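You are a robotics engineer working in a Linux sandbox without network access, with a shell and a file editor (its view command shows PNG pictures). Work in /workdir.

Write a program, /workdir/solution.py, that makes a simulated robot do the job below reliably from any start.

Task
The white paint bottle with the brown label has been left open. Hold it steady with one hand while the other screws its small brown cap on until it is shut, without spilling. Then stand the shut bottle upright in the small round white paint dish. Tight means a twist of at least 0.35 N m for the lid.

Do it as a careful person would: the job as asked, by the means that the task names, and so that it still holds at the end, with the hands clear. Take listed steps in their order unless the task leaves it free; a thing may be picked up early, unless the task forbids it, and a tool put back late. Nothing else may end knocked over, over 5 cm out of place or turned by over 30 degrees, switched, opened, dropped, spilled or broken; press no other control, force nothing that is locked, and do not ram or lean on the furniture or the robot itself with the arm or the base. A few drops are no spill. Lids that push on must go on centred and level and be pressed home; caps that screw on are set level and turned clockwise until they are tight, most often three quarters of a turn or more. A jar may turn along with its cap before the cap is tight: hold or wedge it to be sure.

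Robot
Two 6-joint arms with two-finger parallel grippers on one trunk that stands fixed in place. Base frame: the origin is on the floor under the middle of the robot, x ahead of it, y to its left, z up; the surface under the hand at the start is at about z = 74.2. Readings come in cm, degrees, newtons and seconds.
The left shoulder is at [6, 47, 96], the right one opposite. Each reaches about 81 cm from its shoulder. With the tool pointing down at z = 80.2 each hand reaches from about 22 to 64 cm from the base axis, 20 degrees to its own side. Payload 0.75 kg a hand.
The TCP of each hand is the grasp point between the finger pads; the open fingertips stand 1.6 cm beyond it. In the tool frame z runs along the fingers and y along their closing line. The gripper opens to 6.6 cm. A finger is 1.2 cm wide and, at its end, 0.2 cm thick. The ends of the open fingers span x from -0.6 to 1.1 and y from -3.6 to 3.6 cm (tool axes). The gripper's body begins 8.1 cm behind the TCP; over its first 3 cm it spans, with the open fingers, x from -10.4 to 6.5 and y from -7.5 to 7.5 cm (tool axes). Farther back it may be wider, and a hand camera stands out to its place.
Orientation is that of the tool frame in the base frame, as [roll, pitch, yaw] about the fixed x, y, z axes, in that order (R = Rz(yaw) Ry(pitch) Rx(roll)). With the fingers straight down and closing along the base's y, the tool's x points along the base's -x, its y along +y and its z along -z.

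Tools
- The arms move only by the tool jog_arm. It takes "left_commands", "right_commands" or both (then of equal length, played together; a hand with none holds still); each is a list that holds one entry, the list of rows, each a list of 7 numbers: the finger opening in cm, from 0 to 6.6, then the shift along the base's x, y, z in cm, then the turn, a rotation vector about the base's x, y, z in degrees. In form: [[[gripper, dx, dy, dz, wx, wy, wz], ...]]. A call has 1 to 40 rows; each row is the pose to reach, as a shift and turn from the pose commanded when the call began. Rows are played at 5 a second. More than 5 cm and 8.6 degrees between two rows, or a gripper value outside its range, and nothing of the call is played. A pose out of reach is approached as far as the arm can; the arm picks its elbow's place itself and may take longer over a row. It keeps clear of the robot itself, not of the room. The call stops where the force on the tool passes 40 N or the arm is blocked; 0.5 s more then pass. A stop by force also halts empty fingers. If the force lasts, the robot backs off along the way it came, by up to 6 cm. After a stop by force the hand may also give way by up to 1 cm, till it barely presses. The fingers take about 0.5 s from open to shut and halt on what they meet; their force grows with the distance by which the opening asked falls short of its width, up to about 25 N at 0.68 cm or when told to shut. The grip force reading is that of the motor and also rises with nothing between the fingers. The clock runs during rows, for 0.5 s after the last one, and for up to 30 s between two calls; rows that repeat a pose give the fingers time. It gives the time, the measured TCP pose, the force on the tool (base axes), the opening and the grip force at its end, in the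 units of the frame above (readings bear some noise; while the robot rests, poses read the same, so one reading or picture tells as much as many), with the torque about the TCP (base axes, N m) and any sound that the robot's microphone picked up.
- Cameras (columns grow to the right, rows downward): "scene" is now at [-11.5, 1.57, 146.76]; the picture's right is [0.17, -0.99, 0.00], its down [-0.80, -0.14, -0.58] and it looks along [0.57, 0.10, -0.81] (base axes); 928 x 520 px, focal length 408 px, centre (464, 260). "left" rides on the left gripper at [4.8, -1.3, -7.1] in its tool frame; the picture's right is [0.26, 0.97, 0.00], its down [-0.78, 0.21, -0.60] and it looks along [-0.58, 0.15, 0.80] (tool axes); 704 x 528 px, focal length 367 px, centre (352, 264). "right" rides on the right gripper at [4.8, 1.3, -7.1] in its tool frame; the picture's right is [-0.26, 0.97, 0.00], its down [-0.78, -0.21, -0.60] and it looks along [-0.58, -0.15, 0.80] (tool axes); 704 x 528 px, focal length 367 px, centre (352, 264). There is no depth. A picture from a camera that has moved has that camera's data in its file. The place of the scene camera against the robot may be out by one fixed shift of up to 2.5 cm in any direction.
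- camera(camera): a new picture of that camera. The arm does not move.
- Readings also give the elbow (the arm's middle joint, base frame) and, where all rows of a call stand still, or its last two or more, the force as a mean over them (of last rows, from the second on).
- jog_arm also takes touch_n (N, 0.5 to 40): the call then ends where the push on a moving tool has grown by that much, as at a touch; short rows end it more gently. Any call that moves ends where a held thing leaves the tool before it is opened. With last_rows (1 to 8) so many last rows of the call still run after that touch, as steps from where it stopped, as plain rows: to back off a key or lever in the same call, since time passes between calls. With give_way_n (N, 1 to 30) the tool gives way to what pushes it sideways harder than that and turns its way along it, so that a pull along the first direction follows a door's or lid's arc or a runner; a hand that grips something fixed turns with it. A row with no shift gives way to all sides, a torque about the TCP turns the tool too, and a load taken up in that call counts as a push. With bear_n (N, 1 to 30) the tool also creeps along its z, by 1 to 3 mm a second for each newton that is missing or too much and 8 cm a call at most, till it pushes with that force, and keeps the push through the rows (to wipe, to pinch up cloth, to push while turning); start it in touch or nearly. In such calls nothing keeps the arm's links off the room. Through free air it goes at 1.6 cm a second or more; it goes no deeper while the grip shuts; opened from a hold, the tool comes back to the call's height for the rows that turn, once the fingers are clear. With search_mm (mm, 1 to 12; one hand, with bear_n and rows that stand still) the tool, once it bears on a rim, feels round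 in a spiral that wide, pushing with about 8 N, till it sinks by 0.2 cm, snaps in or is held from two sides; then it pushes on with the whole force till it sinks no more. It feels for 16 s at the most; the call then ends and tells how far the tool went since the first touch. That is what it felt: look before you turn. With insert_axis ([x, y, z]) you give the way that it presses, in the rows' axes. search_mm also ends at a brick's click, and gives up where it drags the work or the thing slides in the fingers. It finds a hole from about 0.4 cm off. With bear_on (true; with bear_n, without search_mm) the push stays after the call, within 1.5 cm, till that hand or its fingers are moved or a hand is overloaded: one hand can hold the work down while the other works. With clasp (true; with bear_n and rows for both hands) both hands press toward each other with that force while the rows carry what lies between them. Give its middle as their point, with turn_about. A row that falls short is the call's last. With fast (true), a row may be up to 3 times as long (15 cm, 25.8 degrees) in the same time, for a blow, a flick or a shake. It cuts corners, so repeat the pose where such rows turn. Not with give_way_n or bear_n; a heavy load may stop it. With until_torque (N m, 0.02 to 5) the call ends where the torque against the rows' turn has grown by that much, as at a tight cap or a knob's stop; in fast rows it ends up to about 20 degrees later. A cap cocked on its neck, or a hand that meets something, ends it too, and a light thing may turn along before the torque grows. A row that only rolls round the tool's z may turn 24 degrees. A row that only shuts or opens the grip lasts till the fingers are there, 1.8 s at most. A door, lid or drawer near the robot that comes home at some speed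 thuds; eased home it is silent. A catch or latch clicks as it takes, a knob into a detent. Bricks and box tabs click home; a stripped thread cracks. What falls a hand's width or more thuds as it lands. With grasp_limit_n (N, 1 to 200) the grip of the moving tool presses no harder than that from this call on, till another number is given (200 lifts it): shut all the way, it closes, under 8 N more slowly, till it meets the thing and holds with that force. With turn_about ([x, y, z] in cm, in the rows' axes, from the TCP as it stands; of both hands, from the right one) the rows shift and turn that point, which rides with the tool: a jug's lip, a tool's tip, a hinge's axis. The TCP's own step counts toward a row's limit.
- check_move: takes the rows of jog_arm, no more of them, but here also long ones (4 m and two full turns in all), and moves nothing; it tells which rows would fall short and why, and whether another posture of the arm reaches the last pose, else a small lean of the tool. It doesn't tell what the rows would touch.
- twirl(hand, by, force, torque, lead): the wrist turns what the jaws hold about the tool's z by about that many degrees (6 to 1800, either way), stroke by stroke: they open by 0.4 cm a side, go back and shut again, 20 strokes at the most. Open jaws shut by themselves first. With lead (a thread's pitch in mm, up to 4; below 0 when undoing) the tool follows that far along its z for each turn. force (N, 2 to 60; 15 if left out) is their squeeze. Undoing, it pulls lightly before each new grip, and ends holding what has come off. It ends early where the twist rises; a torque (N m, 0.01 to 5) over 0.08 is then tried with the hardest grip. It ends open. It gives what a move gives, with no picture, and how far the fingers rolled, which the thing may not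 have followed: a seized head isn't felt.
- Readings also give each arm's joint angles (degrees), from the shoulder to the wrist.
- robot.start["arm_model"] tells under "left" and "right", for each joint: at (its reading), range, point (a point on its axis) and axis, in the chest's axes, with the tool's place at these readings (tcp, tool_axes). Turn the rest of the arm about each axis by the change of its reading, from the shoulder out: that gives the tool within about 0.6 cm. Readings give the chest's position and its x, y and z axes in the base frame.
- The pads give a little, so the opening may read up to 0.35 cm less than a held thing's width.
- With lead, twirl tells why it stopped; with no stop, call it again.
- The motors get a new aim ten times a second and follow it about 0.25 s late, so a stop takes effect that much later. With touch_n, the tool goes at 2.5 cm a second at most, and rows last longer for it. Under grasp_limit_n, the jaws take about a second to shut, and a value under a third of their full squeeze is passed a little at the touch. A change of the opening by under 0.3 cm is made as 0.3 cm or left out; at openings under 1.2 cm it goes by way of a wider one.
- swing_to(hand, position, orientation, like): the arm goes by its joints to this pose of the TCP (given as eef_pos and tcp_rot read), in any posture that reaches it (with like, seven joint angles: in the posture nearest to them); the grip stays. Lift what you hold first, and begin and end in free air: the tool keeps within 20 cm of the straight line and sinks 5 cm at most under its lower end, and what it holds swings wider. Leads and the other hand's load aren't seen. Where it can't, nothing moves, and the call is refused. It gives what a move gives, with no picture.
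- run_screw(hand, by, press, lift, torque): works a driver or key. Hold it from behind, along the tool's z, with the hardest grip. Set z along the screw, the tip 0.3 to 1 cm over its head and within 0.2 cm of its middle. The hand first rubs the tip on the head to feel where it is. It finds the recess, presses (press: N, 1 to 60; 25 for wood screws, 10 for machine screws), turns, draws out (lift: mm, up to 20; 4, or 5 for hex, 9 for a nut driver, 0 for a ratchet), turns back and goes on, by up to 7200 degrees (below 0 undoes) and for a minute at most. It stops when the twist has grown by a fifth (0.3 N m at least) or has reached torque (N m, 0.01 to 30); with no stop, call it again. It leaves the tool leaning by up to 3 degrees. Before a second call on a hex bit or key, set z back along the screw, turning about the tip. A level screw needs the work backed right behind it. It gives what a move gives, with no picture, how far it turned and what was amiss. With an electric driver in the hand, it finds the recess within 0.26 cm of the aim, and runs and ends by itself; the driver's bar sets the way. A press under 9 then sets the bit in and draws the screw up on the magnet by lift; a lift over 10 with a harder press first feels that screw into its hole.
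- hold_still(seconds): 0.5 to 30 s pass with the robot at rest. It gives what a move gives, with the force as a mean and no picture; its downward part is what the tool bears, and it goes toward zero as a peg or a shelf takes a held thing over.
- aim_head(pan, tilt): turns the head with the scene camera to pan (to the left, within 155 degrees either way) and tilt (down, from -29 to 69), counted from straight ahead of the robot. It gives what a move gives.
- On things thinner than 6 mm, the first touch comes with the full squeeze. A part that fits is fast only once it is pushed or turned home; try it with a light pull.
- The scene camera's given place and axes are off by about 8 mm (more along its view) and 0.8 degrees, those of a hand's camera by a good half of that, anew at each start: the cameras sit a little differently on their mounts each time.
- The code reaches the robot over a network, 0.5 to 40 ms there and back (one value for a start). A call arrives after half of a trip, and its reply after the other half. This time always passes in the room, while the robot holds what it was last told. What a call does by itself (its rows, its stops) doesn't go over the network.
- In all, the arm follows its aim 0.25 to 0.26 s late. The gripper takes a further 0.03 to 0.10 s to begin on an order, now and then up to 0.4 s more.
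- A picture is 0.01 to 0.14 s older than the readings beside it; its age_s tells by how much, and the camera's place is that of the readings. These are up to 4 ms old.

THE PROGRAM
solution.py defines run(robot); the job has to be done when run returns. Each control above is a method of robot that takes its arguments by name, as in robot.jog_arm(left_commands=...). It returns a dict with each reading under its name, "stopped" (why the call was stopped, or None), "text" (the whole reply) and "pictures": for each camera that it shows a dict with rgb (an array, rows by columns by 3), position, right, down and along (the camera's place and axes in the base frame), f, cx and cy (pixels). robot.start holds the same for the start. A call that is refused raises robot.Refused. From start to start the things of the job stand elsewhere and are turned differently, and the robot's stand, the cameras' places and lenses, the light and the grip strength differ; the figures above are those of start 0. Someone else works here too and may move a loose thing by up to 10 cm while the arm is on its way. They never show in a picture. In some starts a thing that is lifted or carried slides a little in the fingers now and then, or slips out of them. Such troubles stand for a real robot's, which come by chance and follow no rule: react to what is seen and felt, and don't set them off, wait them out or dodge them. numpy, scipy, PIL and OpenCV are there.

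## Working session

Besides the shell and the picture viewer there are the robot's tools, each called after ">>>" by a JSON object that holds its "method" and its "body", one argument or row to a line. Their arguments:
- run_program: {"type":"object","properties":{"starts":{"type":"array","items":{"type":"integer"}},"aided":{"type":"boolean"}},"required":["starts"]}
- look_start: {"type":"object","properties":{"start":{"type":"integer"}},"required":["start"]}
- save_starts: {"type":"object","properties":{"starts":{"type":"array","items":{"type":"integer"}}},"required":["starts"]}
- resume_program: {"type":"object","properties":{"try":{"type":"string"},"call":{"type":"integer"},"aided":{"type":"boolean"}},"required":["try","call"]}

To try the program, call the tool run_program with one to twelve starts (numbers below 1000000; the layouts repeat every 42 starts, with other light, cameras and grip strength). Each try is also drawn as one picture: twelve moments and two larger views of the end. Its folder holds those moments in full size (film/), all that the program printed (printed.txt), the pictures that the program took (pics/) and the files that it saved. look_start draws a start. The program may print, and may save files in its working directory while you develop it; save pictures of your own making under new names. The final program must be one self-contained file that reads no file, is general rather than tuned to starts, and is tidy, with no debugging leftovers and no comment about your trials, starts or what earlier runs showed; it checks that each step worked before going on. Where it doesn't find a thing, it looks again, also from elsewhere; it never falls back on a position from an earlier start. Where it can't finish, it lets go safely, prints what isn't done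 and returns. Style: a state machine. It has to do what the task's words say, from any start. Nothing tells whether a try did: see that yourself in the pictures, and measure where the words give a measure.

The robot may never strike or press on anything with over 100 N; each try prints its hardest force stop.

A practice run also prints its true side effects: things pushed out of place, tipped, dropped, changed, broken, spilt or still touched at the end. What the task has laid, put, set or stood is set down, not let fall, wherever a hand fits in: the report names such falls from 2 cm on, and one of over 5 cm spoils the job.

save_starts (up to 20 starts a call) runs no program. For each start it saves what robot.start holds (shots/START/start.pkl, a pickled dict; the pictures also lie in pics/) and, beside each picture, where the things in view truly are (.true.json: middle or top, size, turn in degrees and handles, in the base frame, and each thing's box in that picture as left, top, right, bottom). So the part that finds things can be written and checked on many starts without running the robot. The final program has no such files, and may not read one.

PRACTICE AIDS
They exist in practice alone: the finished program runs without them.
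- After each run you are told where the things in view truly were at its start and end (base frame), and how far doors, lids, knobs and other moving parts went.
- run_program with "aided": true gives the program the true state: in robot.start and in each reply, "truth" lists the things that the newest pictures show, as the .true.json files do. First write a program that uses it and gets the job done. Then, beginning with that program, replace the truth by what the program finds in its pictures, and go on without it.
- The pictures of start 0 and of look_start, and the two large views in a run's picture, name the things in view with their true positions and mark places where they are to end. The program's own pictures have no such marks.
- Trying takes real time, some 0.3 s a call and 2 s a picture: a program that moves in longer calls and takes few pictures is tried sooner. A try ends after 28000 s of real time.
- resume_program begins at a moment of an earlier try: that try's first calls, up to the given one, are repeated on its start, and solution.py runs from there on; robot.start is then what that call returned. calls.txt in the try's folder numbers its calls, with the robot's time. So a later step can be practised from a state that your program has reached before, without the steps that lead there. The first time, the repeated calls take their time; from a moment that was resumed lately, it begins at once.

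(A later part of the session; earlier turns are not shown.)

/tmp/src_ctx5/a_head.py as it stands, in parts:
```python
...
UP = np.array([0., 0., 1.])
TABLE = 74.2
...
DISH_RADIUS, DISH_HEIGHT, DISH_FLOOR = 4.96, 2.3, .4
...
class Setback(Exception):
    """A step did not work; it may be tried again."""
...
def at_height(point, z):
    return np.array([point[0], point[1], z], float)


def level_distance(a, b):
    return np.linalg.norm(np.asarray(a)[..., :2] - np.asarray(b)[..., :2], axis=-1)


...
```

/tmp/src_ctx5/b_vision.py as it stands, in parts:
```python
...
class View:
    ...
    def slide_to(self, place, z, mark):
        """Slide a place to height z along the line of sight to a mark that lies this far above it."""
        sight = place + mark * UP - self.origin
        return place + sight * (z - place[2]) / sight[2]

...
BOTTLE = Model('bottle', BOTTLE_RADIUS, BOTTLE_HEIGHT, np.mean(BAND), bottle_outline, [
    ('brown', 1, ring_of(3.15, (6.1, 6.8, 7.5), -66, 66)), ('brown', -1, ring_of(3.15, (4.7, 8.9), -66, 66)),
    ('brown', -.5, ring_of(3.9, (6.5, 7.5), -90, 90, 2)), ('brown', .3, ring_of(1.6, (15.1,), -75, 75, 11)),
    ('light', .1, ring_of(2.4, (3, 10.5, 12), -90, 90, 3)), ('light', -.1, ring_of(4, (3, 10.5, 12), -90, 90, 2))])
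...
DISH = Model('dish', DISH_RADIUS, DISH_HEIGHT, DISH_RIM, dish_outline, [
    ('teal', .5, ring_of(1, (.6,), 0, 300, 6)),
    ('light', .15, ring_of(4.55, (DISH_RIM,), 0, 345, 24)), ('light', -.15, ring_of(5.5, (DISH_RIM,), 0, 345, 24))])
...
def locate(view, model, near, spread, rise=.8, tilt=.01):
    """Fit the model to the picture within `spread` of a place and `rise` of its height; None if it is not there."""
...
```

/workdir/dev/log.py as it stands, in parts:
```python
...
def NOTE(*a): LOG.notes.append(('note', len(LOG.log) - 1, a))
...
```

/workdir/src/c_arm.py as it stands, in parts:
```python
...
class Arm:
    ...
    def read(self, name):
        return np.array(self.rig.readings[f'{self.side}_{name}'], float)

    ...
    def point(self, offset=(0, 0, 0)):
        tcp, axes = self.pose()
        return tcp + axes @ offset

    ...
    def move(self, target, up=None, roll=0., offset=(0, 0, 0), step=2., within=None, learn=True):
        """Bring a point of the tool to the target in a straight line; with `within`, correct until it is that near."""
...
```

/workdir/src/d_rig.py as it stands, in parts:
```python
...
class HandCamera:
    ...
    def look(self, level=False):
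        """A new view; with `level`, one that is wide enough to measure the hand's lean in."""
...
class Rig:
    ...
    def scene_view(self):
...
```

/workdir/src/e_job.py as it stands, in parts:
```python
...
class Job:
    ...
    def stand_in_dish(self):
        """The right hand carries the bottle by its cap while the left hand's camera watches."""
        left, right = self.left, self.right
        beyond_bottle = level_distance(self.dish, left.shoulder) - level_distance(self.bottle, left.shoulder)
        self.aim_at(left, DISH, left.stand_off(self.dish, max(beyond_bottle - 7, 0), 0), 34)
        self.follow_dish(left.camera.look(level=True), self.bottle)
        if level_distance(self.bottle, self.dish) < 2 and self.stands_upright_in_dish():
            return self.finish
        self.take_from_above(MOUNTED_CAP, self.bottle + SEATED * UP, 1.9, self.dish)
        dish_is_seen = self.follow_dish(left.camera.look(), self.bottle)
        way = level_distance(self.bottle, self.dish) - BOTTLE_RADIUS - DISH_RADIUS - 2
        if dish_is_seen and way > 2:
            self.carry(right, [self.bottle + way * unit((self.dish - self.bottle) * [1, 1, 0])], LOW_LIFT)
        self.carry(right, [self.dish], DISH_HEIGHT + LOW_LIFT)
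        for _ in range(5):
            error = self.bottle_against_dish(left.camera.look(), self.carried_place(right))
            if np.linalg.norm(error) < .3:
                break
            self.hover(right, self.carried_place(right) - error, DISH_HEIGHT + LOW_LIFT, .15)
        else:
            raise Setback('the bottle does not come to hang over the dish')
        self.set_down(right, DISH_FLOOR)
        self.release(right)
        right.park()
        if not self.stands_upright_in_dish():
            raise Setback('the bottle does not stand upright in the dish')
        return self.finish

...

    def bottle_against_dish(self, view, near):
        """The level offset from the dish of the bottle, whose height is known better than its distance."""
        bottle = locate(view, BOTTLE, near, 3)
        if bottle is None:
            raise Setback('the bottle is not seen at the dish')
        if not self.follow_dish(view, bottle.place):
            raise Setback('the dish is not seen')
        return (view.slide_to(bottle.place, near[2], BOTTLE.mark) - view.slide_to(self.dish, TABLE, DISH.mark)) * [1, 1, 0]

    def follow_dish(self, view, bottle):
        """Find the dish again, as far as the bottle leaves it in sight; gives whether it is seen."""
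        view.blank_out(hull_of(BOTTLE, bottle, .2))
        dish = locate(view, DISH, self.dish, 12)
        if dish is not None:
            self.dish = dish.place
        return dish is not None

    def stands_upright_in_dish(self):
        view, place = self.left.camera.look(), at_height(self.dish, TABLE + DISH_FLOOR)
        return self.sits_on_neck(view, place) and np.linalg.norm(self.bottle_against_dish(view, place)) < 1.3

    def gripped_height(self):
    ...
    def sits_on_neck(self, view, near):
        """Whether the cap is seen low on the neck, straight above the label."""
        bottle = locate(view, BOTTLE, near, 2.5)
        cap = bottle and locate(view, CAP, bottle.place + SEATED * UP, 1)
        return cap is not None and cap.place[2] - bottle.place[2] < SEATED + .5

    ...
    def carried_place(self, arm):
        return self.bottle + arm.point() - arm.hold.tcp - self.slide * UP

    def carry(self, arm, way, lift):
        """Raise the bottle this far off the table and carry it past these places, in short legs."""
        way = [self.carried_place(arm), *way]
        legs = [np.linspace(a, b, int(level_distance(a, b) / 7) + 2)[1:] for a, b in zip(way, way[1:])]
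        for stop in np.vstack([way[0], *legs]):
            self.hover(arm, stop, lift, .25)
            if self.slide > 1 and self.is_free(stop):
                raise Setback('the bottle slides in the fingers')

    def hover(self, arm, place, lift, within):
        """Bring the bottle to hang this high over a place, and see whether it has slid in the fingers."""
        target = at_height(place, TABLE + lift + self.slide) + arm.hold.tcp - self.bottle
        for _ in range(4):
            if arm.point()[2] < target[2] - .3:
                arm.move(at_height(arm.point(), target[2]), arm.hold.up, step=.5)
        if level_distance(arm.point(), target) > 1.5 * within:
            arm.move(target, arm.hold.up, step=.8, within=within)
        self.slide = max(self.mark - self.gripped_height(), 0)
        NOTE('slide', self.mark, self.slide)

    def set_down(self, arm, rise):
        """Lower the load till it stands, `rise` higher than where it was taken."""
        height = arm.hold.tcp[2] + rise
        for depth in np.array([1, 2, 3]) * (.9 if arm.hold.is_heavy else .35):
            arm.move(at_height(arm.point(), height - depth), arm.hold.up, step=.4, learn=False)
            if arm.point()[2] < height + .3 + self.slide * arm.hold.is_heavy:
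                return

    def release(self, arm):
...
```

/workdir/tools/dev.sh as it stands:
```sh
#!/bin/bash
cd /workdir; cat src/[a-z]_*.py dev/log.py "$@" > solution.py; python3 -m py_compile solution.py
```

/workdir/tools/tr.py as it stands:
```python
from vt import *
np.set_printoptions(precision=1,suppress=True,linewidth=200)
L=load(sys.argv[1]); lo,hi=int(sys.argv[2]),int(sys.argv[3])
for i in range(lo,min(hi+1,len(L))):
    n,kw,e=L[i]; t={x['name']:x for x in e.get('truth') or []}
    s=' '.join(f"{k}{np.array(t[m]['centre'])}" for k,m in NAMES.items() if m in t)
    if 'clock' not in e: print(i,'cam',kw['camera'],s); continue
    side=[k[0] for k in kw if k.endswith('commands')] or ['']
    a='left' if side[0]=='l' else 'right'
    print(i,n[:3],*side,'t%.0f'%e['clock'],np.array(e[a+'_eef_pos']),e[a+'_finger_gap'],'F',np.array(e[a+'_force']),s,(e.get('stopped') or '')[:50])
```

View /workdir/view/a.png

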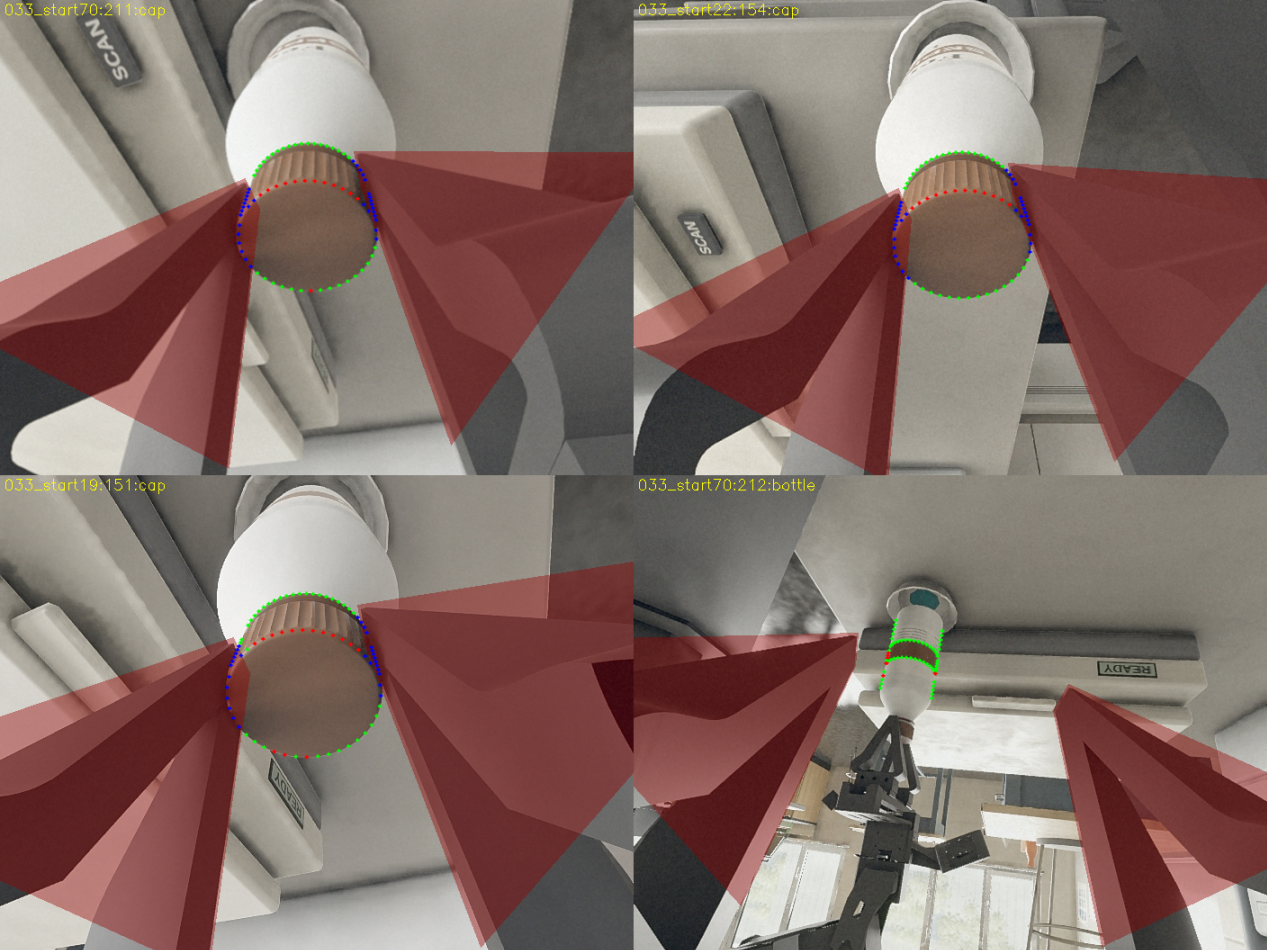

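```bash
cd /workdir && python - <<'E'
def sub(path, old, new):
    s=open(path).read(); assert s.count(old)==1,(path,old[:60],s.count(old)); open(path,'w').write(s.replace(old,new))
J='src/e_job.py'
s=open(J).read()
a=s.index("    def bottle_against_dish(self, view, near):"); b=s.index("    def follow_dish(self")
s=s[:a]+'''    def bottle_against_dish(self, near):
        """The level offset of the bottle from the dish, where the head's and the left hand's lines of sight cross."""
        equations = [[0, 0, .2, 0]]    # for the offset in x and y, and for the error of the height given
        for view in (self.rig.scene_view(), self.left.camera.look()):
            bottle = locate(view, BOTTLE, near, 3)
            if bottle is not None and self.follow_dish(view, bottle.place):
                sight = bottle.place + BOTTLE.mark * UP - view.origin
                offset = view.slide_to(bottle.place, near[2], BOTTLE.mark) - view.slide_to(self.dish, TABLE, DISH.mark)
                equations += list(np.column_stack([np.eye(2), -sight[:2] / sight[2], offset[:2]]))
                NOTE('dish', offset, near)
        if len(equations) == 1:
            raise Setback('the bottle is not seen at the dish')
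        equations = np.array(equations)
        NOTE('dish solved', np.linalg.lstsq(equations[:, :3], equations[:, 3], rcond=None)[0])
        return np.linalg.lstsq(equations[:, :3], equations[:, 3], rcond=None)[0] * [1, 1, 0]

'''+s[b:]
open(J,'w').write(s)
sub(J,"self.bottle_against_dish(left.camera.look(), self.carried_place(right))","self.bottle_against_dish(self.carried_place(right))")
sub(J,'''        view, place = self.left.camera.look(), at_height(self.dish, TABLE + DISH_FLOOR)
        return self.sits_on_neck(view, place) and np.linalg.norm(self.bottle_against_dish(view, place)) < 1.3
''','''        place = at_height(self.dish, TABLE + DISH_FLOOR)
        return self.sits_on_neck(self.left.camera.look(), place) and np.linalg.norm(self.bottle_against_dish(place)) < 1.3
''')
sub(J,"self.hover(arm, stop, lift, .25)","self.hover(arm, stop, lift, .5)")
sub(J,'''        if level_distance(arm.point(), target) > 1.5 * within:
''','''        if level_distance(arm.point(), target) > within:
''')
sub(J,'''        height = arm.hold.tcp[2] + rise
        for depth in np.array([1, 2, 3]) * (.9 if arm.hold.is_heavy else .35):
            arm.move(at_height(arm.point(), height - depth), arm.hold.up, step=.4, learn=False)
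            if arm.point()[2] < height + .3 + self.slide * arm.hold.is_heavy:
                return
''','''        height = arm.hold.tcp[2] + rise + self.slide * arm.hold.is_heavy
        for press, tolerance in ((.9, .3), (1.8, .6), (2.7, 1.)):
            arm.move(at_height(arm.point(), height - press * (1 if arm.hold.is_heavy else .4)), arm.hold.up, step=.4, learn=False)
            if arm.point()[2] < height + tolerance:
                return
        raise Setback('the load meets something before it is down')
''')
E
tools/dev.sh && python -c "import solution" && cd tools && python tr.py 033_start39 145 175 | cut -c1-150;  python tr.py 033_start56 22 42 | cut -c1-150
```

```text
145 jog l t257 [32.1  3.7 88.6] 6.6 F [ 2.8 -2.9 -1.1] b[39.  -5.9 82.6] c[39.  -5.9 90.6] d[ 26.4 -12.7  75.4] 
146 jog l t260 [ 32.3   3.8 100.1] 6.6 F [ 4.8 -6.3  1.7] b[39.  -5.9 82.6] c[39.  -5.9 90.6] d[ 26.4 -12.7  75.4] 
147 jog l t264 [ 18.2  11.1 103.9] 6.6 F [-1.2 -1.6 -2.2] b[39.  -5.9 82.6] c[39.  -5.9 90.6] d[ 26.4 -12.7  75.4] 
148 cam left b[39.  -5.9 82.6] c[39.  -5.9 90.6] d[ 26.4 -12.7  75.4]
149 jog r t267 [39.  -6.4 93.6] 6.6 F [ 7.8 10.6  2.7] b[39.  -5.9 82.6] c[39.  -5.9 90.6] d[ 26.4 -12.7  75.4] 
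150 cam right b[39.  -5.9 82.6] c[39.  -5.9 90.6] d[ 26.4 -12.7  75.4]
151 jog r t270 [39.  -6.1 91. ] 6.6 F [ 3.1  3.  -0.5] b[39.  -5.9 82.6] c[39.  -5.9 90.6] d[ 26.4 -12.7  75.4] 
152 jog r t271 [38.9 -6.2 91.1] 6.6 F [-6.4 -6.9 -3.1] b[39.  -5.9 82.6] c[39.  -5.9 90.6] d[ 26.4 -12.7  75.4] 
153 cam right b[39.  -5.9 82.6] c[39.  -5.9 90.6] d[ 26.4 -12.7  75.4]
154 jog r t275 [39.  -6.2 91.1] 3.18 F [-1.4 -1.7  0.1] b[39.  -5.9 82.6] c[39.  -5.9 90.6] d[ 26.4 -12.7  75.4] 
155 cam left b[39.  -5.9 82.6] c[39.  -5.9 90.6] d[ 26.4 -12.7  75.4]
156 jog r t277 [39.1 -6.1 92.1] 3.18 F [14.  17.7 -0.7] b[39.1 -5.8 83.6] c[39.  -5.8 91.6] d[ 26.4 -12.7  75.4] 
157 cam right b[39.1 -5.8 83.6] c[39.  -5.8 91.6] d[ 26.4 -12.7  75.4]
158 jog r t279 [36.2 -7.5 93.3] 0.0 F [ 0.9 -0.4  0.2] b[36.8 -7.3 82.6] c[36.8 -7.3 90.6] d[ 26.4 -12.7  75.4] stopped in row 9 (right hand): the hel
159 jog r t282 [36.2 -7.5 93.3] 1.04 F [-7.7 -9.  -4. ] b[36.8 -7.3 82.6] c[36.8 -7.3 90.6] d[ 26.4 -12.7  75.4] 
160 jog r t287 [36.2 -7.4 99.8] 1.04 F [-2.1 -2.6 -2.1] b[36.8 -7.3 82.6] c[36.8 -7.3 90.6] d[ 26.4 -12.7  75.4] 
161 jog r t291 [36.2 -7.4 99.9] 6.6 F [1.3 1.5 0. ] b[36.8 -7.3 82.6] c[36.8 -7.3 90.6] d[ 26.4 -12.7  75.4] 
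162 jog r t295 [ 28.  -30.4 107.7] 6.6 F [5.1 3.3 6.7] b[36.8 -7.3 82.6] c[36.8 -7.3 90.6] d[ 26.4 -12.7  75.4] 
163 swi  t296 [ 27.8 -30.6 106.7] 6.6 F [3.  3.  6.7] b[36.8 -7.3 82.6] c[36.8 -7.3 90.6] d[ 26.4 -12.7  75.4] 
164 jog l t299 [ 27.9  30.6 106.4] 6.6 F [ 4.6 -2.7  3.4] b[36.8 -7.3 82.6] c[36.8 -7.3 90.6] d[ 26.4 -12.7  75.4] 
165 swi  t300 [ 27.9 -30.6 106.2] 6.6 F [-3.1 -1.  -0.2] b[36.8 -7.3 82.6] c[36.8 -7.3 90.6] d[ 26.4 -12.7  75.4] 
166 swi  t300 [ 27.9 -30.6 106.1] 6.6 F [-2.9 -1.8 -0.2] b[36.8 -7.3 82.6] c[36.8 -7.3 90.6] d[ 26.4 -12.7  75.4] 
167 aim  t302 [ 27.9 -30.6 106.1] 6.6 F [-2.3 -1.6 -0.3] b[36.8 -7.3 82.6] c[36.8 -7.3 90.6] d[ 26.4 -12.7  75.4] 
168 cam scene b[36.8 -7.3 82.6] c[36.8 -7.3 90.6] d[ 26.4 -12.7  75.4]
169 jog l t305 [ 26.4  11.1 100.1] 6.6 F [-0.1  2.6 -3.3] b[36.8 -7.3 82.6] c[36.8 -7.3 90.6] d[ 26.4 -12.7  75.4] 
170 jog l t306 [ 26.2  11.1 100.1] 6.6 F [ 1.9 -5.9  1. ] b[36.8 -7.3 82.6] c[36.8 -7.3 90.6] d[ 26.4 -12.7  75.4] 
171 cam left b[36.8 -7.3 82.6] c[36.8 -7.3 90.6] d[ 26.4 -12.7  75.4]
172 jog l t310 [ 28.   30.6 106.5] 6.6 F [ 1.6  0.  -0.3] b[36.8 -7.3 82.6] c[36.8 -7.3 90.6] d[ 26.4 -12.7  75.4] 
173 cam scene b[36.8 -7.3 82.6] c[36.8 -7.3 90.6] d[ 26.4 -12.7  75.4]
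174 jog l t314 [ 18.3  11.1 103.5] 6.6 F [-1.   0.2 -2.8] b[36.8 -7.3 82.6] c[36.8 -7.3 90.6] d[ 26.4 -12.7  75.4] 
175 cam left b[36.8 -7.3 82.6] c[36.8 -7.3 90.6] d[ 26.4 -12.7  75.4]
22 cam left b[44.3 -4.6 83.4] c[50.9  5.7 75. ] d[ 36.5 -18.   75.4]
23 jog l t43 [41.5 -5.5 85.5] 5.56 F [ 1.2  0.8 -4.2] b[41.8 -5.  83.8] c[50.9  5.7 75. ] d[ 36.5 -18.   75.4] 
24 cam left b[41.8 -5.  83.8] c[50.9  5.7 75. ] d[ 36.5 -18.   75.4]
25 jog l t46 [39.2 -5.9 86. ] 5.59 F [ 3.9 -6.5 -6.5] b[39.7 -5.6 82.6] c[50.9  5.7 75. ] d[ 36.5 -18.   75.4] 
26 jog l t47 [39.2 -5.9 86.1] 5.59 F [-1.1  1.7 -2.6] b[39.7 -5.6 82.6] c[50.9  5.7 75. ] d[ 36.5 -18.   75.4] 
27 jog l t49 [39.1 -6.  86. ] 5.59 F [-0.1  0.5 -0.6] b[39.6 -5.6 82.6] c[50.9  5.7 75. ] d[ 36.5 -18.   75.4] 
28 jog l t50 [39.2 -6.  86. ] 5.59 F [-0.1 -1.5 -0.4] b[39.7 -5.6 82.6] c[50.9  5.7 75. ] d[ 36.5 -18.   75.4] 
29 jog l t52 [39.2 -6.  86. ] 5.59 F [-2.7  5.3  1.3] b[39.7 -5.6 82.6] c[50.9  5.7 75. ] d[ 36.5 -18.   75.4] 
30 jog l t54 [39.2 -6.  86. ] 5.59 F [-2.5  5.7  3.8] b[39.7 -5.6 82.6] c[50.9  5.7 75. ] d[ 36.5 -18.   75.4] 
31 jog l t55 [39.2 -6.  86. ] 5.59 F [1.7 0.7 2.5] b[39.7 -5.6 82.6] c[50.9  5.7 75. ] d[ 36.5 -18.   75.4] 
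32 jog l t57 [39.2 -6.  86. ] 5.59 F [ 3.3 -7.7  1.6] b[39.7 -5.6 82.6] c[50.9  5.7 75. ] d[ 36.5 -18.   75.4] 
33 jog l t58 [39.2 -6.  86. ] 5.59 F [-0.4  1.4  3.9] b[39.7 -5.6 82.6] c[50.9  5.7 75. ] d[ 36.5 -18.   75.4] 
34 cam left b[39.7 -5.6 82.6] c[50.9  5.7 75. ] d[ 36.5 -18.   75.4]
35 jog l t61 [39.5 -6.4 86. ] 5.59 F [-2.5  4.  12.7] b[40.  -6.1 82.6] c[50.9  5.7 75. ] d[ 36.5 -18.   75.4] 
36 jog l t64 [39.5 -6.4 86. ] 6.1 F [ 1.  -1.   0.7] b[40.  -6.1 82.6] c[50.9  5.7 75. ] d[ 36.5 -18.   75.4] 
37 jog l t68 [36.6 -2.1 85.2] 6.59 F [-4.4  6.6  1.9] b[40.  -6.1 82.6] c[50.9  5.7 75. ] d[ 36.5 -18.   75.4] 
38 jog l t69 [36.7 -2.1 85.2] 6.59 F [-3.2  3.6 -2.6] b[40.  -6.1 82.6] c[50.9  5.7 75. ] d[ 36.5 -18.   75.4] 
39 jog l t73 [36.4 -2.  99.9] 6.59 F [ 2.6 -1.6 -0.9] b[40.  -6.1 82.6] c[50.9  5.7 75. ] d[ 36.5 -18.   75.4] 
40 jog l t82 [ 27.7  31.1 106.6] 6.59 F [ 1.7 -3.6 -7.1] b[40.  -6.1 82.6] d[ 36.5 -18.   75.4] 
41 jog l t83 [ 27.8  31.1 106.3] 6.59 F [-2.2  1.2  0.8] b[40.  -6.1 82.6] d[ 36.5 -18.   75.4] 
42 swi  t84 [ 27.9 -30.6 105.8] 6.59 F [0.8 0.6 0.2] b[40.  -6.1 82.6] d[ 36.5 -18.   75.4] 
```

```bash
cd /workdir && python - <<'E'
def sub(path, old, new):
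    s=open(path).read(); assert s.count(old)==1,(path,old[:60],s.count(old)); open(path,'w').write(s.replace(old,new))
J='src/e_job.py'
sub(J,'''        height = arm.hold.tcp[2] + rise + self.slide * arm.hold.is_heavy
        for press, tolerance in ((.9, .3), (1.8, .6), (2.7, 1.)):
            arm.move(at_height(arm.point(), height - press * (1 if arm.hold.is_heavy else .4)), arm.hold.up, step=.4, learn=False)
            if arm.point()[2] < height + tolerance:
                return
''','''        height, (press, slide) = arm.hold.tcp[2] + rise, (.9, self.slide) if arm.hold.is_heavy else (.35, 0)
        for attempt in (1, 2, 3):
            arm.move(at_height(arm.point(), height - attempt * press), arm.hold.up, step=.4, learn=False)
            if arm.point()[2] < height + slide + attempt * .33:
                return
''')
E
tools/dev.sh && python -c "import solution"
```

```text
(no output)
```

>>> {"method": "run_program", "body": {
  "starts": [112,109,106,117,121,125,132,138,142,152,159,163],
  "aided": true
}}

```text
start 112: the program ran to its end; ended at 301 s after 170 calls; force stops 0; side effects: none; picture: runs/034_start112/film.png
truly, at the start (base frame, cm): sepia wash bottle middle [44.7, -14.0, 82.6], turned -4.0 degrees; paint dish middle [34.6, -21.1, 75.4], turned 120.0 degrees; flatbed scanner scan button middle [36.9, -29.8, 83.5], slid to -0.0 (shut 0.0, open 0.2); lid middle [50.9, 5.7, 75.0], turned -45.0 degrees; scanner lid middle [64.3, -31.7, 85.0], turned to -0.0 degrees (shut 0.0, open 80.0)
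truly, at the end (base frame, cm): sepia wash bottle middle [34.8, -20.9, 83.0], turned -6.0 degrees; paint dish middle [34.6, -21.1, 75.4], turned 120.0 degrees; lid middle [34.8, -20.9, 91.0], turned 9.0 degrees; flatbed scanner scan button middle [36.9, -29.8, 83.5], slid to -0.0 (shut 0.0, open 0.2); scanner lid middle [64.3, -31.7, 85.0], turned to -0.0 degrees (shut 0.0, open 80.0)
truly, parts that move: flatbed scanner scan button slides from 0 (shut) to 2 (open) mm: -0 at the start, -0 to -0 on the way, -0 at the end; scanner lid turns from 0 (shut) to 80 (open) degrees: -0 at the start, -0 to -0 on the way, -0 at the end

start 109: the program ran to its end; ended at 388 s after 212 calls; force stops 0; side effects: none; picture: runs/034_start109/film.png
truly, at the start (base frame, cm): sepia wash bottle middle [38.8, -17.9, 82.6], turned 10.0 degrees; paint dish middle [25.4, -24.5, 75.4], turned -33.0 degrees; flatbed scanner scan button middle [36.9, -29.8, 83.5], slid to -0.0 (shut 0.0, open 0.2); scanner lid middle [64.3, -31.7, 85.0], turned to -0.0 degrees (shut 0.0, open 80.0); lid middle [50.9, 5.7, 75.0], turned -45.0 degrees
truly, at the end (base frame, cm): sepia wash bottle middle [25.5, -24.6, 83.0], turned 15.0 degrees; paint dish middle [25.4, -24.5, 75.4], turned -33.0 degrees; lid middle [25.5, -24.6, 91.0], turned 23.0 degrees; flatbed scanner scan button middle [36.9, -29.8, 83.5], slid to -0.0 (shut 0.0, open 0.2); scanner lid middle [64.3, -31.7, 85.0], turned to -0.0 degrees (shut 0.0, open 80.0)
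truly, parts that move: flatbed scanner scan button slides from 0 (shut) to 2 (open) mm: -0 at the start, -0 to -0 on the way, -0 at the end; scanner lid turns from 0 (shut) to 80 (open) degrees: -0 at the start, -0 to -0 on the way, -0 at the end
bring_bottle: the right fingers have lost their hold
stand_in_dish: the bottle slides in the fingers

start 106: the program ran to its end; ended at 296 s after 164 calls; force stops 0; side effects: none; picture: runs/034_start106/film.png
truly, at the start (base frame, cm): sepia wash bottle middle [45.4, 1.1, 82.6], turned 23.0 degrees; paint dish middle [26.9, -15.8, 75.4], turned 129.0 degrees; flatbed scanner scan button middle [44.0, -22.8, 83.5], slid to -0.0 (shut 0.0, open 0.2); lid middle [58.0, 12.7, 75.0], turned -45.0 degrees; scanner lid middle [71.3, -24.7, 85.0], turned to -0.0 degrees (shut 0.0, open 80.0)
truly, at the end (base frame, cm): sepia wash bottle middle [26.8, -15.6, 83.0], turned 16.0 degrees; paint dish middle [26.9, -15.8, 75.4], turned 129.0 degrees; lid middle [26.8, -15.6, 91.0], turned 31.0 degrees; flatbed scanner scan button middle [44.0, -22.8, 83.5], slid to -0.0 (shut 0.0, open 0.2)
truly, parts that move: flatbed scanner scan button slides from 0 (shut) to 2 (open) mm: -0 at the start, -0 to -0 on the way, -0 at the end; scanner lid turns from 0 (shut) to 80 (open) degrees: -0 at the start, -0 to -0 on the way, -0 at the end

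start 117: the program ran to its end; ended at 605 s after 313 calls; force stops 0; side effects: none; picture: runs/034_start117/film.png
truly, at the start (base frame, cm): sepia wash bottle middle [52.3, 8.5, 82.6], turned -8.0 degrees; paint dish middle [27.7, -8.2, 75.4], turned -68.0 degrees; flatbed scanner scan button middle [47.5, -19.2, 83.5], slid to -0.0 (shut 0.0, open 0.2); lid middle [61.5, 16.3, 75.0], turned -45.0 degrees
truly, at the end (base frame, cm): sepia wash bottle middle [47.8, -11.3, 82.6], turned -22.0 degrees; paint dish middle [27.7, -8.2, 75.4], turned -68.0 degrees; flatbed scanner scan button middle [47.5, -19.2, 83.5], slid to -0.0 (shut 0.0, open 0.2); lid middle [38.2, -21.2, 75.0], turned -113.0 degrees
truly, parts that move: flatbed scanner scan button slides from 0 (shut) to 2 (open) mm: -0 at the start, -0 to -0 on the way, -0 at the end; scanner lid turns from 0 (shut) to 80 (open) degrees: -0 at the start, -0 to -0 on the way, -0 at the end
screw_cap: the right fingers missed their hold
screw_cap: the right camera does not see the cap where it was
fetch_cap: the left arm does not reach [ 39. -22.  74.]
fetch_cap: the left arm does not reach [ 39. -22.  74.]
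fetch_cap: the left arm does not reach [ 39. -22.  74.]
fetch_cap: the left arm does not reach [ 39. -22.  74.]
fetch_cap: the left arm does not reach [ 39. -22.  74.]
fetch_cap: the left arm does not reach [ 39. -22.  74.]
Not done: the cap is not screwed tight.
Not done: the bottle does not stand in the dish.

start 121: the program ran to its end; ended at 299 s after 168 calls; force stops 0; side effects: none; picture: runs/034_start121/film.png
truly, at the start (base frame, cm): sepia wash bottle middle [45.7, 0.8, 82.6], turned -84.0 degrees; paint dish middle [28.3, -10.0, 75.4], turned 142.0 degrees; flatbed scanner scan button middle [47.5, -19.2, 83.5], slid to -0.0 (shut 0.0, open 0.2); scanner lid middle [74.9, -21.1, 85.0], turned to -0.0 degrees (shut 0.0, open 80.0)
truly, at the end (base frame, cm): sepia wash bottle middle [28.6, -10.1, 83.0], turned -88.0 degrees; paint dish middle [28.3, -10.0, 75.4], turned 142.0 degrees; lid middle [28.6, -10.1, 91.0], turned 32.0 degrees; flatbed scanner scan button middle [47.5, -19.2, 83.5], slid to -0.0 (shut 0.0, open 0.2)
truly, parts that move: flatbed scanner scan button slides from 0 (shut) to 2 (open) mm: -0 at the start, -0 to -0 on the way, -0 at the end; scanner lid turns from 0 (shut) to 80 (open) degrees: -0 at the start, -0 to -0 on the way, -0 at the end

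start 125: the program ran to its end; ended at 253 s after 146 calls; force stops 0; side effects: none; picture: runs/034_start125/film.png
truly, at the start (base frame, cm): sepia wash bottle middle [42.7, -8.5, 82.6], turned 80.0 degrees; paint dish middle [35.6, -24.6, 75.4], turned -173.0 degrees; flatbed scanner scan button middle [44.0, -29.8, 83.5], slid to -0.0 (shut 0.0, open 0.2); scanner lid middle [71.3, -31.7, 85.0], turned to -0.0 degrees (shut 0.0, open 80.0); lid middle [58.0, 5.7, 75.0], turned -45.0 degrees
truly, at the end (base frame, cm): sepia wash bottle middle [35.8, -24.5, 83.0], turned 69.0 degrees; paint dish middle [35.6, -24.6, 75.4], turned -173.0 degrees; lid middle [35.8, -24.5, 91.0], turned 12.0 degrees; flatbed scanner scan button middle [44.0, -29.8, 83.5], slid to -0.0 (shut 0.0, open 0.2)
truly, parts that move: flatbed scanner scan button slides from 0 (shut) to 2 (open) mm: -0 at the start, -0 to -0 on the way, -0 at the end; scanner lid turns from 0 (shut) to 80 (open) degrees: -0 at the start, -0 to -0 on the way, -0 at the end

start 132: the program ran to its end; ended at 311 s after 170 calls; force stops 0; side effects: none; picture: runs/034_start132/film.png
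truly, at the start (base frame, cm): sepia wash bottle middle [53.2, 7.0, 82.6], turned -90.0 degrees; paint dish middle [30.7, -7.5, 75.4], turned -37.0 degrees; flatbed scanner scan button middle [44.0, -22.8, 83.5], slid to -0.0 (shut 0.0, open 0.2); lid middle [58.0, 12.8, 75.0], turned -45.0 degrees; scanner lid middle [71.4, -24.6, 85.0], turned to -0.0 degrees (shut 0.0, open 80.0)
truly, at the end (base frame, cm): sepia wash bottle middle [30.9, -7.3, 83.0], turned -102.0 degrees; paint dish middle [30.7, -7.5, 75.4], turned -37.0 degrees; lid middle [30.9, -7.3, 91.0], turned 33.0 degrees; flatbed scanner scan button middle [44.0, -22.8, 83.5], slid to -0.0 (shut 0.0, open 0.2)
truly, parts that move: flatbed scanner scan button slides from 0 (shut) to 2 (open) mm: -0 at the start, -0 to -0 on the way, -0 at the end; scanner lid turns from 0 (shut) to 80 (open) degrees: -0 at the start, -0 to -0 on the way, -0 at the end

start 138: the program ran to its end; ended at 292 s after 159 calls; force stops 0; side effects: none; picture: runs/034_start138/film.png
truly, at the start (base frame, cm): sepia wash bottle middle [53.2, 5.4, 82.6], turned 144.0 degrees; paint dish middle [35.6, 0.4, 75.4], turned 52.0 degrees; flatbed scanner scan button middle [44.0, -22.8, 83.5], slid to -0.0 (shut 0.0, open 0.2); lid middle [58.0, 12.8, 75.0], turned -45.0 degrees
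truly, at the end (base frame, cm): sepia wash bottle middle [35.3, 0.5, 83.0], turned 141.0 degrees; paint dish middle [35.6, 0.4, 75.4], turned 52.0 degrees; flatbed scanner scan button middle [44.0, -22.8, 83.5], slid to -0.0 (shut 0.0, open 0.2); lid middle [35.3, 0.5, 91.0], turned 49.0 degrees
truly, parts that move: flatbed scanner scan button slides from 0 (shut) to 2 (open) mm: -0 at the start, -0 to -0 on the way, -0 at the end; scanner lid turns from 0 (shut) to 80 (open) degrees: -0 at the start, -0 to -0 on the way, -0 at the end

start 142: the program ran to its end; ended at 339 s after 192 calls; force stops 0; side effects: none; picture: runs/034_start142/film.png
truly, at the start (base frame, cm): sepia wash bottle middle [64.2, 13.7, 82.6], turned -178.0 degrees; paint dish middle [33.5, -5.1, 75.4], turned -79.0 degrees; flatbed scanner scan button middle [40.4, -26.3, 83.5], slid to -0.0 (shut 0.0, open 0.2); lid middle [54.4, 9.2, 75.0], turned -45.0 degrees; scanner lid middle [67.8, -28.2, 85.0], turned to -0.0 degrees (shut 0.0, open 80.0)
truly, at the end (base frame, cm): sepia wash bottle middle [33.6, -4.9, 83.0], turned 167.0 degrees; paint dish middle [33.5, -5.1, 75.4], turned -79.0 degrees; flatbed scanner scan button middle [40.4, -26.3, 83.5], slid to -0.0 (shut 0.0, open 0.2); lid middle [33.6, -4.9, 91.0], turned -164.0 degrees; scanner lid middle [67.8, -28.2, 85.0], turned to -0.0 degrees (shut 0.0, open 80.0)
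truly, parts that move: flatbed scanner scan button slides from 0 (shut) to 2 (open) mm: -0 at the start, -0 to -0 on the way, -0 at the end; scanner lid turns from 0 (shut) to 80 (open) degrees: -0 at the start, -0 to -0 on the way, -0 at the end; printer paper drawer slides from 0 (shut) to 306 (open) mm: 0 at the start, 0 to 0 on the way, 0 at the end

start 152: the program ran to its end; ended at 304 s after 169 calls; force stops 0; side effects: none; picture: runs/034_start152/film.png
truly, at the start (base frame, cm): sepia wash bottle middle [59.0, 2.6, 82.6], turned 47.0 degrees; paint dish middle [36.1, -11.5, 75.4], turned 38.0 degrees; flatbed scanner scan button middle [36.9, -29.8, 83.5], slid to -0.0 (shut 0.0, open 0.2); lid middle [50.9, 5.7, 75.0], turned -45.0 degrees; scanner lid middle [64.3, -31.7, 85.0], turned to -0.0 degrees (shut 0.0, open 80.0)
truly, at the end (base frame, cm): sepia wash bottle middle [36.1, -11.0, 83.0], turned 10.0 degrees; paint dish middle [36.1, -11.5, 75.4], turned 38.0 degrees; flatbed scanner scan button middle [36.9, -29.8, 83.5], slid to -0.0 (shut 0.0, open 0.2); lid middle [36.1, -11.0, 91.0], turned 19.0 degrees; scanner lid middle [64.3, -31.7, 85.0], turned to -0.0 degrees (shut 0.0, open 80.0)
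truly, parts that move: flatbed scanner scan button slides from 0 (shut) to 2 (open) mm: -0 at the start, -0 to -0 on the way, -0 at the end; scanner lid turns from 0 (shut) to 80 (open) degrees: -0 at the start, -0 to -0 on the way, -0 at the end; printer paper drawer slides from 0 (shut) to 306 (open) mm: 0 at the start, 0 to 0 on the way, 0 at the end

start 159: the program ran to its end; ended at 310 s after 174 calls; force stops 0; side effects: none; picture: runs/034_start159/film.png
truly, at the start (base frame, cm): sepia wash bottle middle [52.3, 8.5, 82.6], turned -8.0 degrees; paint dish middle [27.7, -8.2, 75.4], turned -68.0 degrees; flatbed scanner scan button middle [47.5, -19.2, 83.5], slid to -0.0 (shut 0.0, open 0.2); lid middle [61.5, 16.3, 75.0], turned -45.0 degrees
truly, at the end (base frame, cm): sepia wash bottle middle [27.9, -8.0, 83.0], turned -18.0 degrees; paint dish middle [27.7, -8.2, 75.4], turned -68.0 degrees; lid middle [27.9, -8.0, 91.0], turned 34.0 degrees; flatbed scanner scan button middle [47.5, -19.2, 83.5], slid to -0.0 (shut 0.0, open 0.2)
truly, parts that move: flatbed scanner scan button slides from 0 (shut) to 2 (open) mm: -0 at the start, -0 to -0 on the way, -0 at the end; scanner lid turns from 0 (shut) to 80 (open) degrees: -0 at the start, -0 to -0 on the way, -0 at the end

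start 163: the program ran to its end; ended at 369 s after 210 calls; force stops 0; side effects: none; picture: runs/034_start163/film.png
truly, at the start (base frame, cm): sepia wash bottle middle [45.7, 0.8, 82.6], turned -85.0 degrees; paint dish middle [28.3, -10.0, 75.4], turned 142.0 degrees; flatbed scanner scan button middle [47.5, -19.2, 83.5], slid to -0.0 (shut 0.0, open 0.2); lid middle [61.5, 16.3, 75.0], turned -45.0 degrees
truly, at the end (base frame, cm): sepia wash bottle middle [28.1, -10.0, 83.0], turned -85.0 degrees; paint dish middle [28.3, -10.0, 75.4], turned 141.0 degrees; lid middle [28.1, -10.0, 91.0], turned 31.0 degrees; flatbed scanner scan button middle [47.5, -19.2, 83.5], slid to -0.0 (shut 0.0, open 0.2)
truly, parts that move: flatbed scanner scan button slides from 0 (shut) to 2 (open) mm: -0 at the start, -0 to -0 on the way, -0 at the end; scanner lid turns from 0 (shut) to 80 (open) degrees: -0 at the start, -0 to -0 on the way, -0 at the end
stand_in_dish: the right fingers have lost their hold
```

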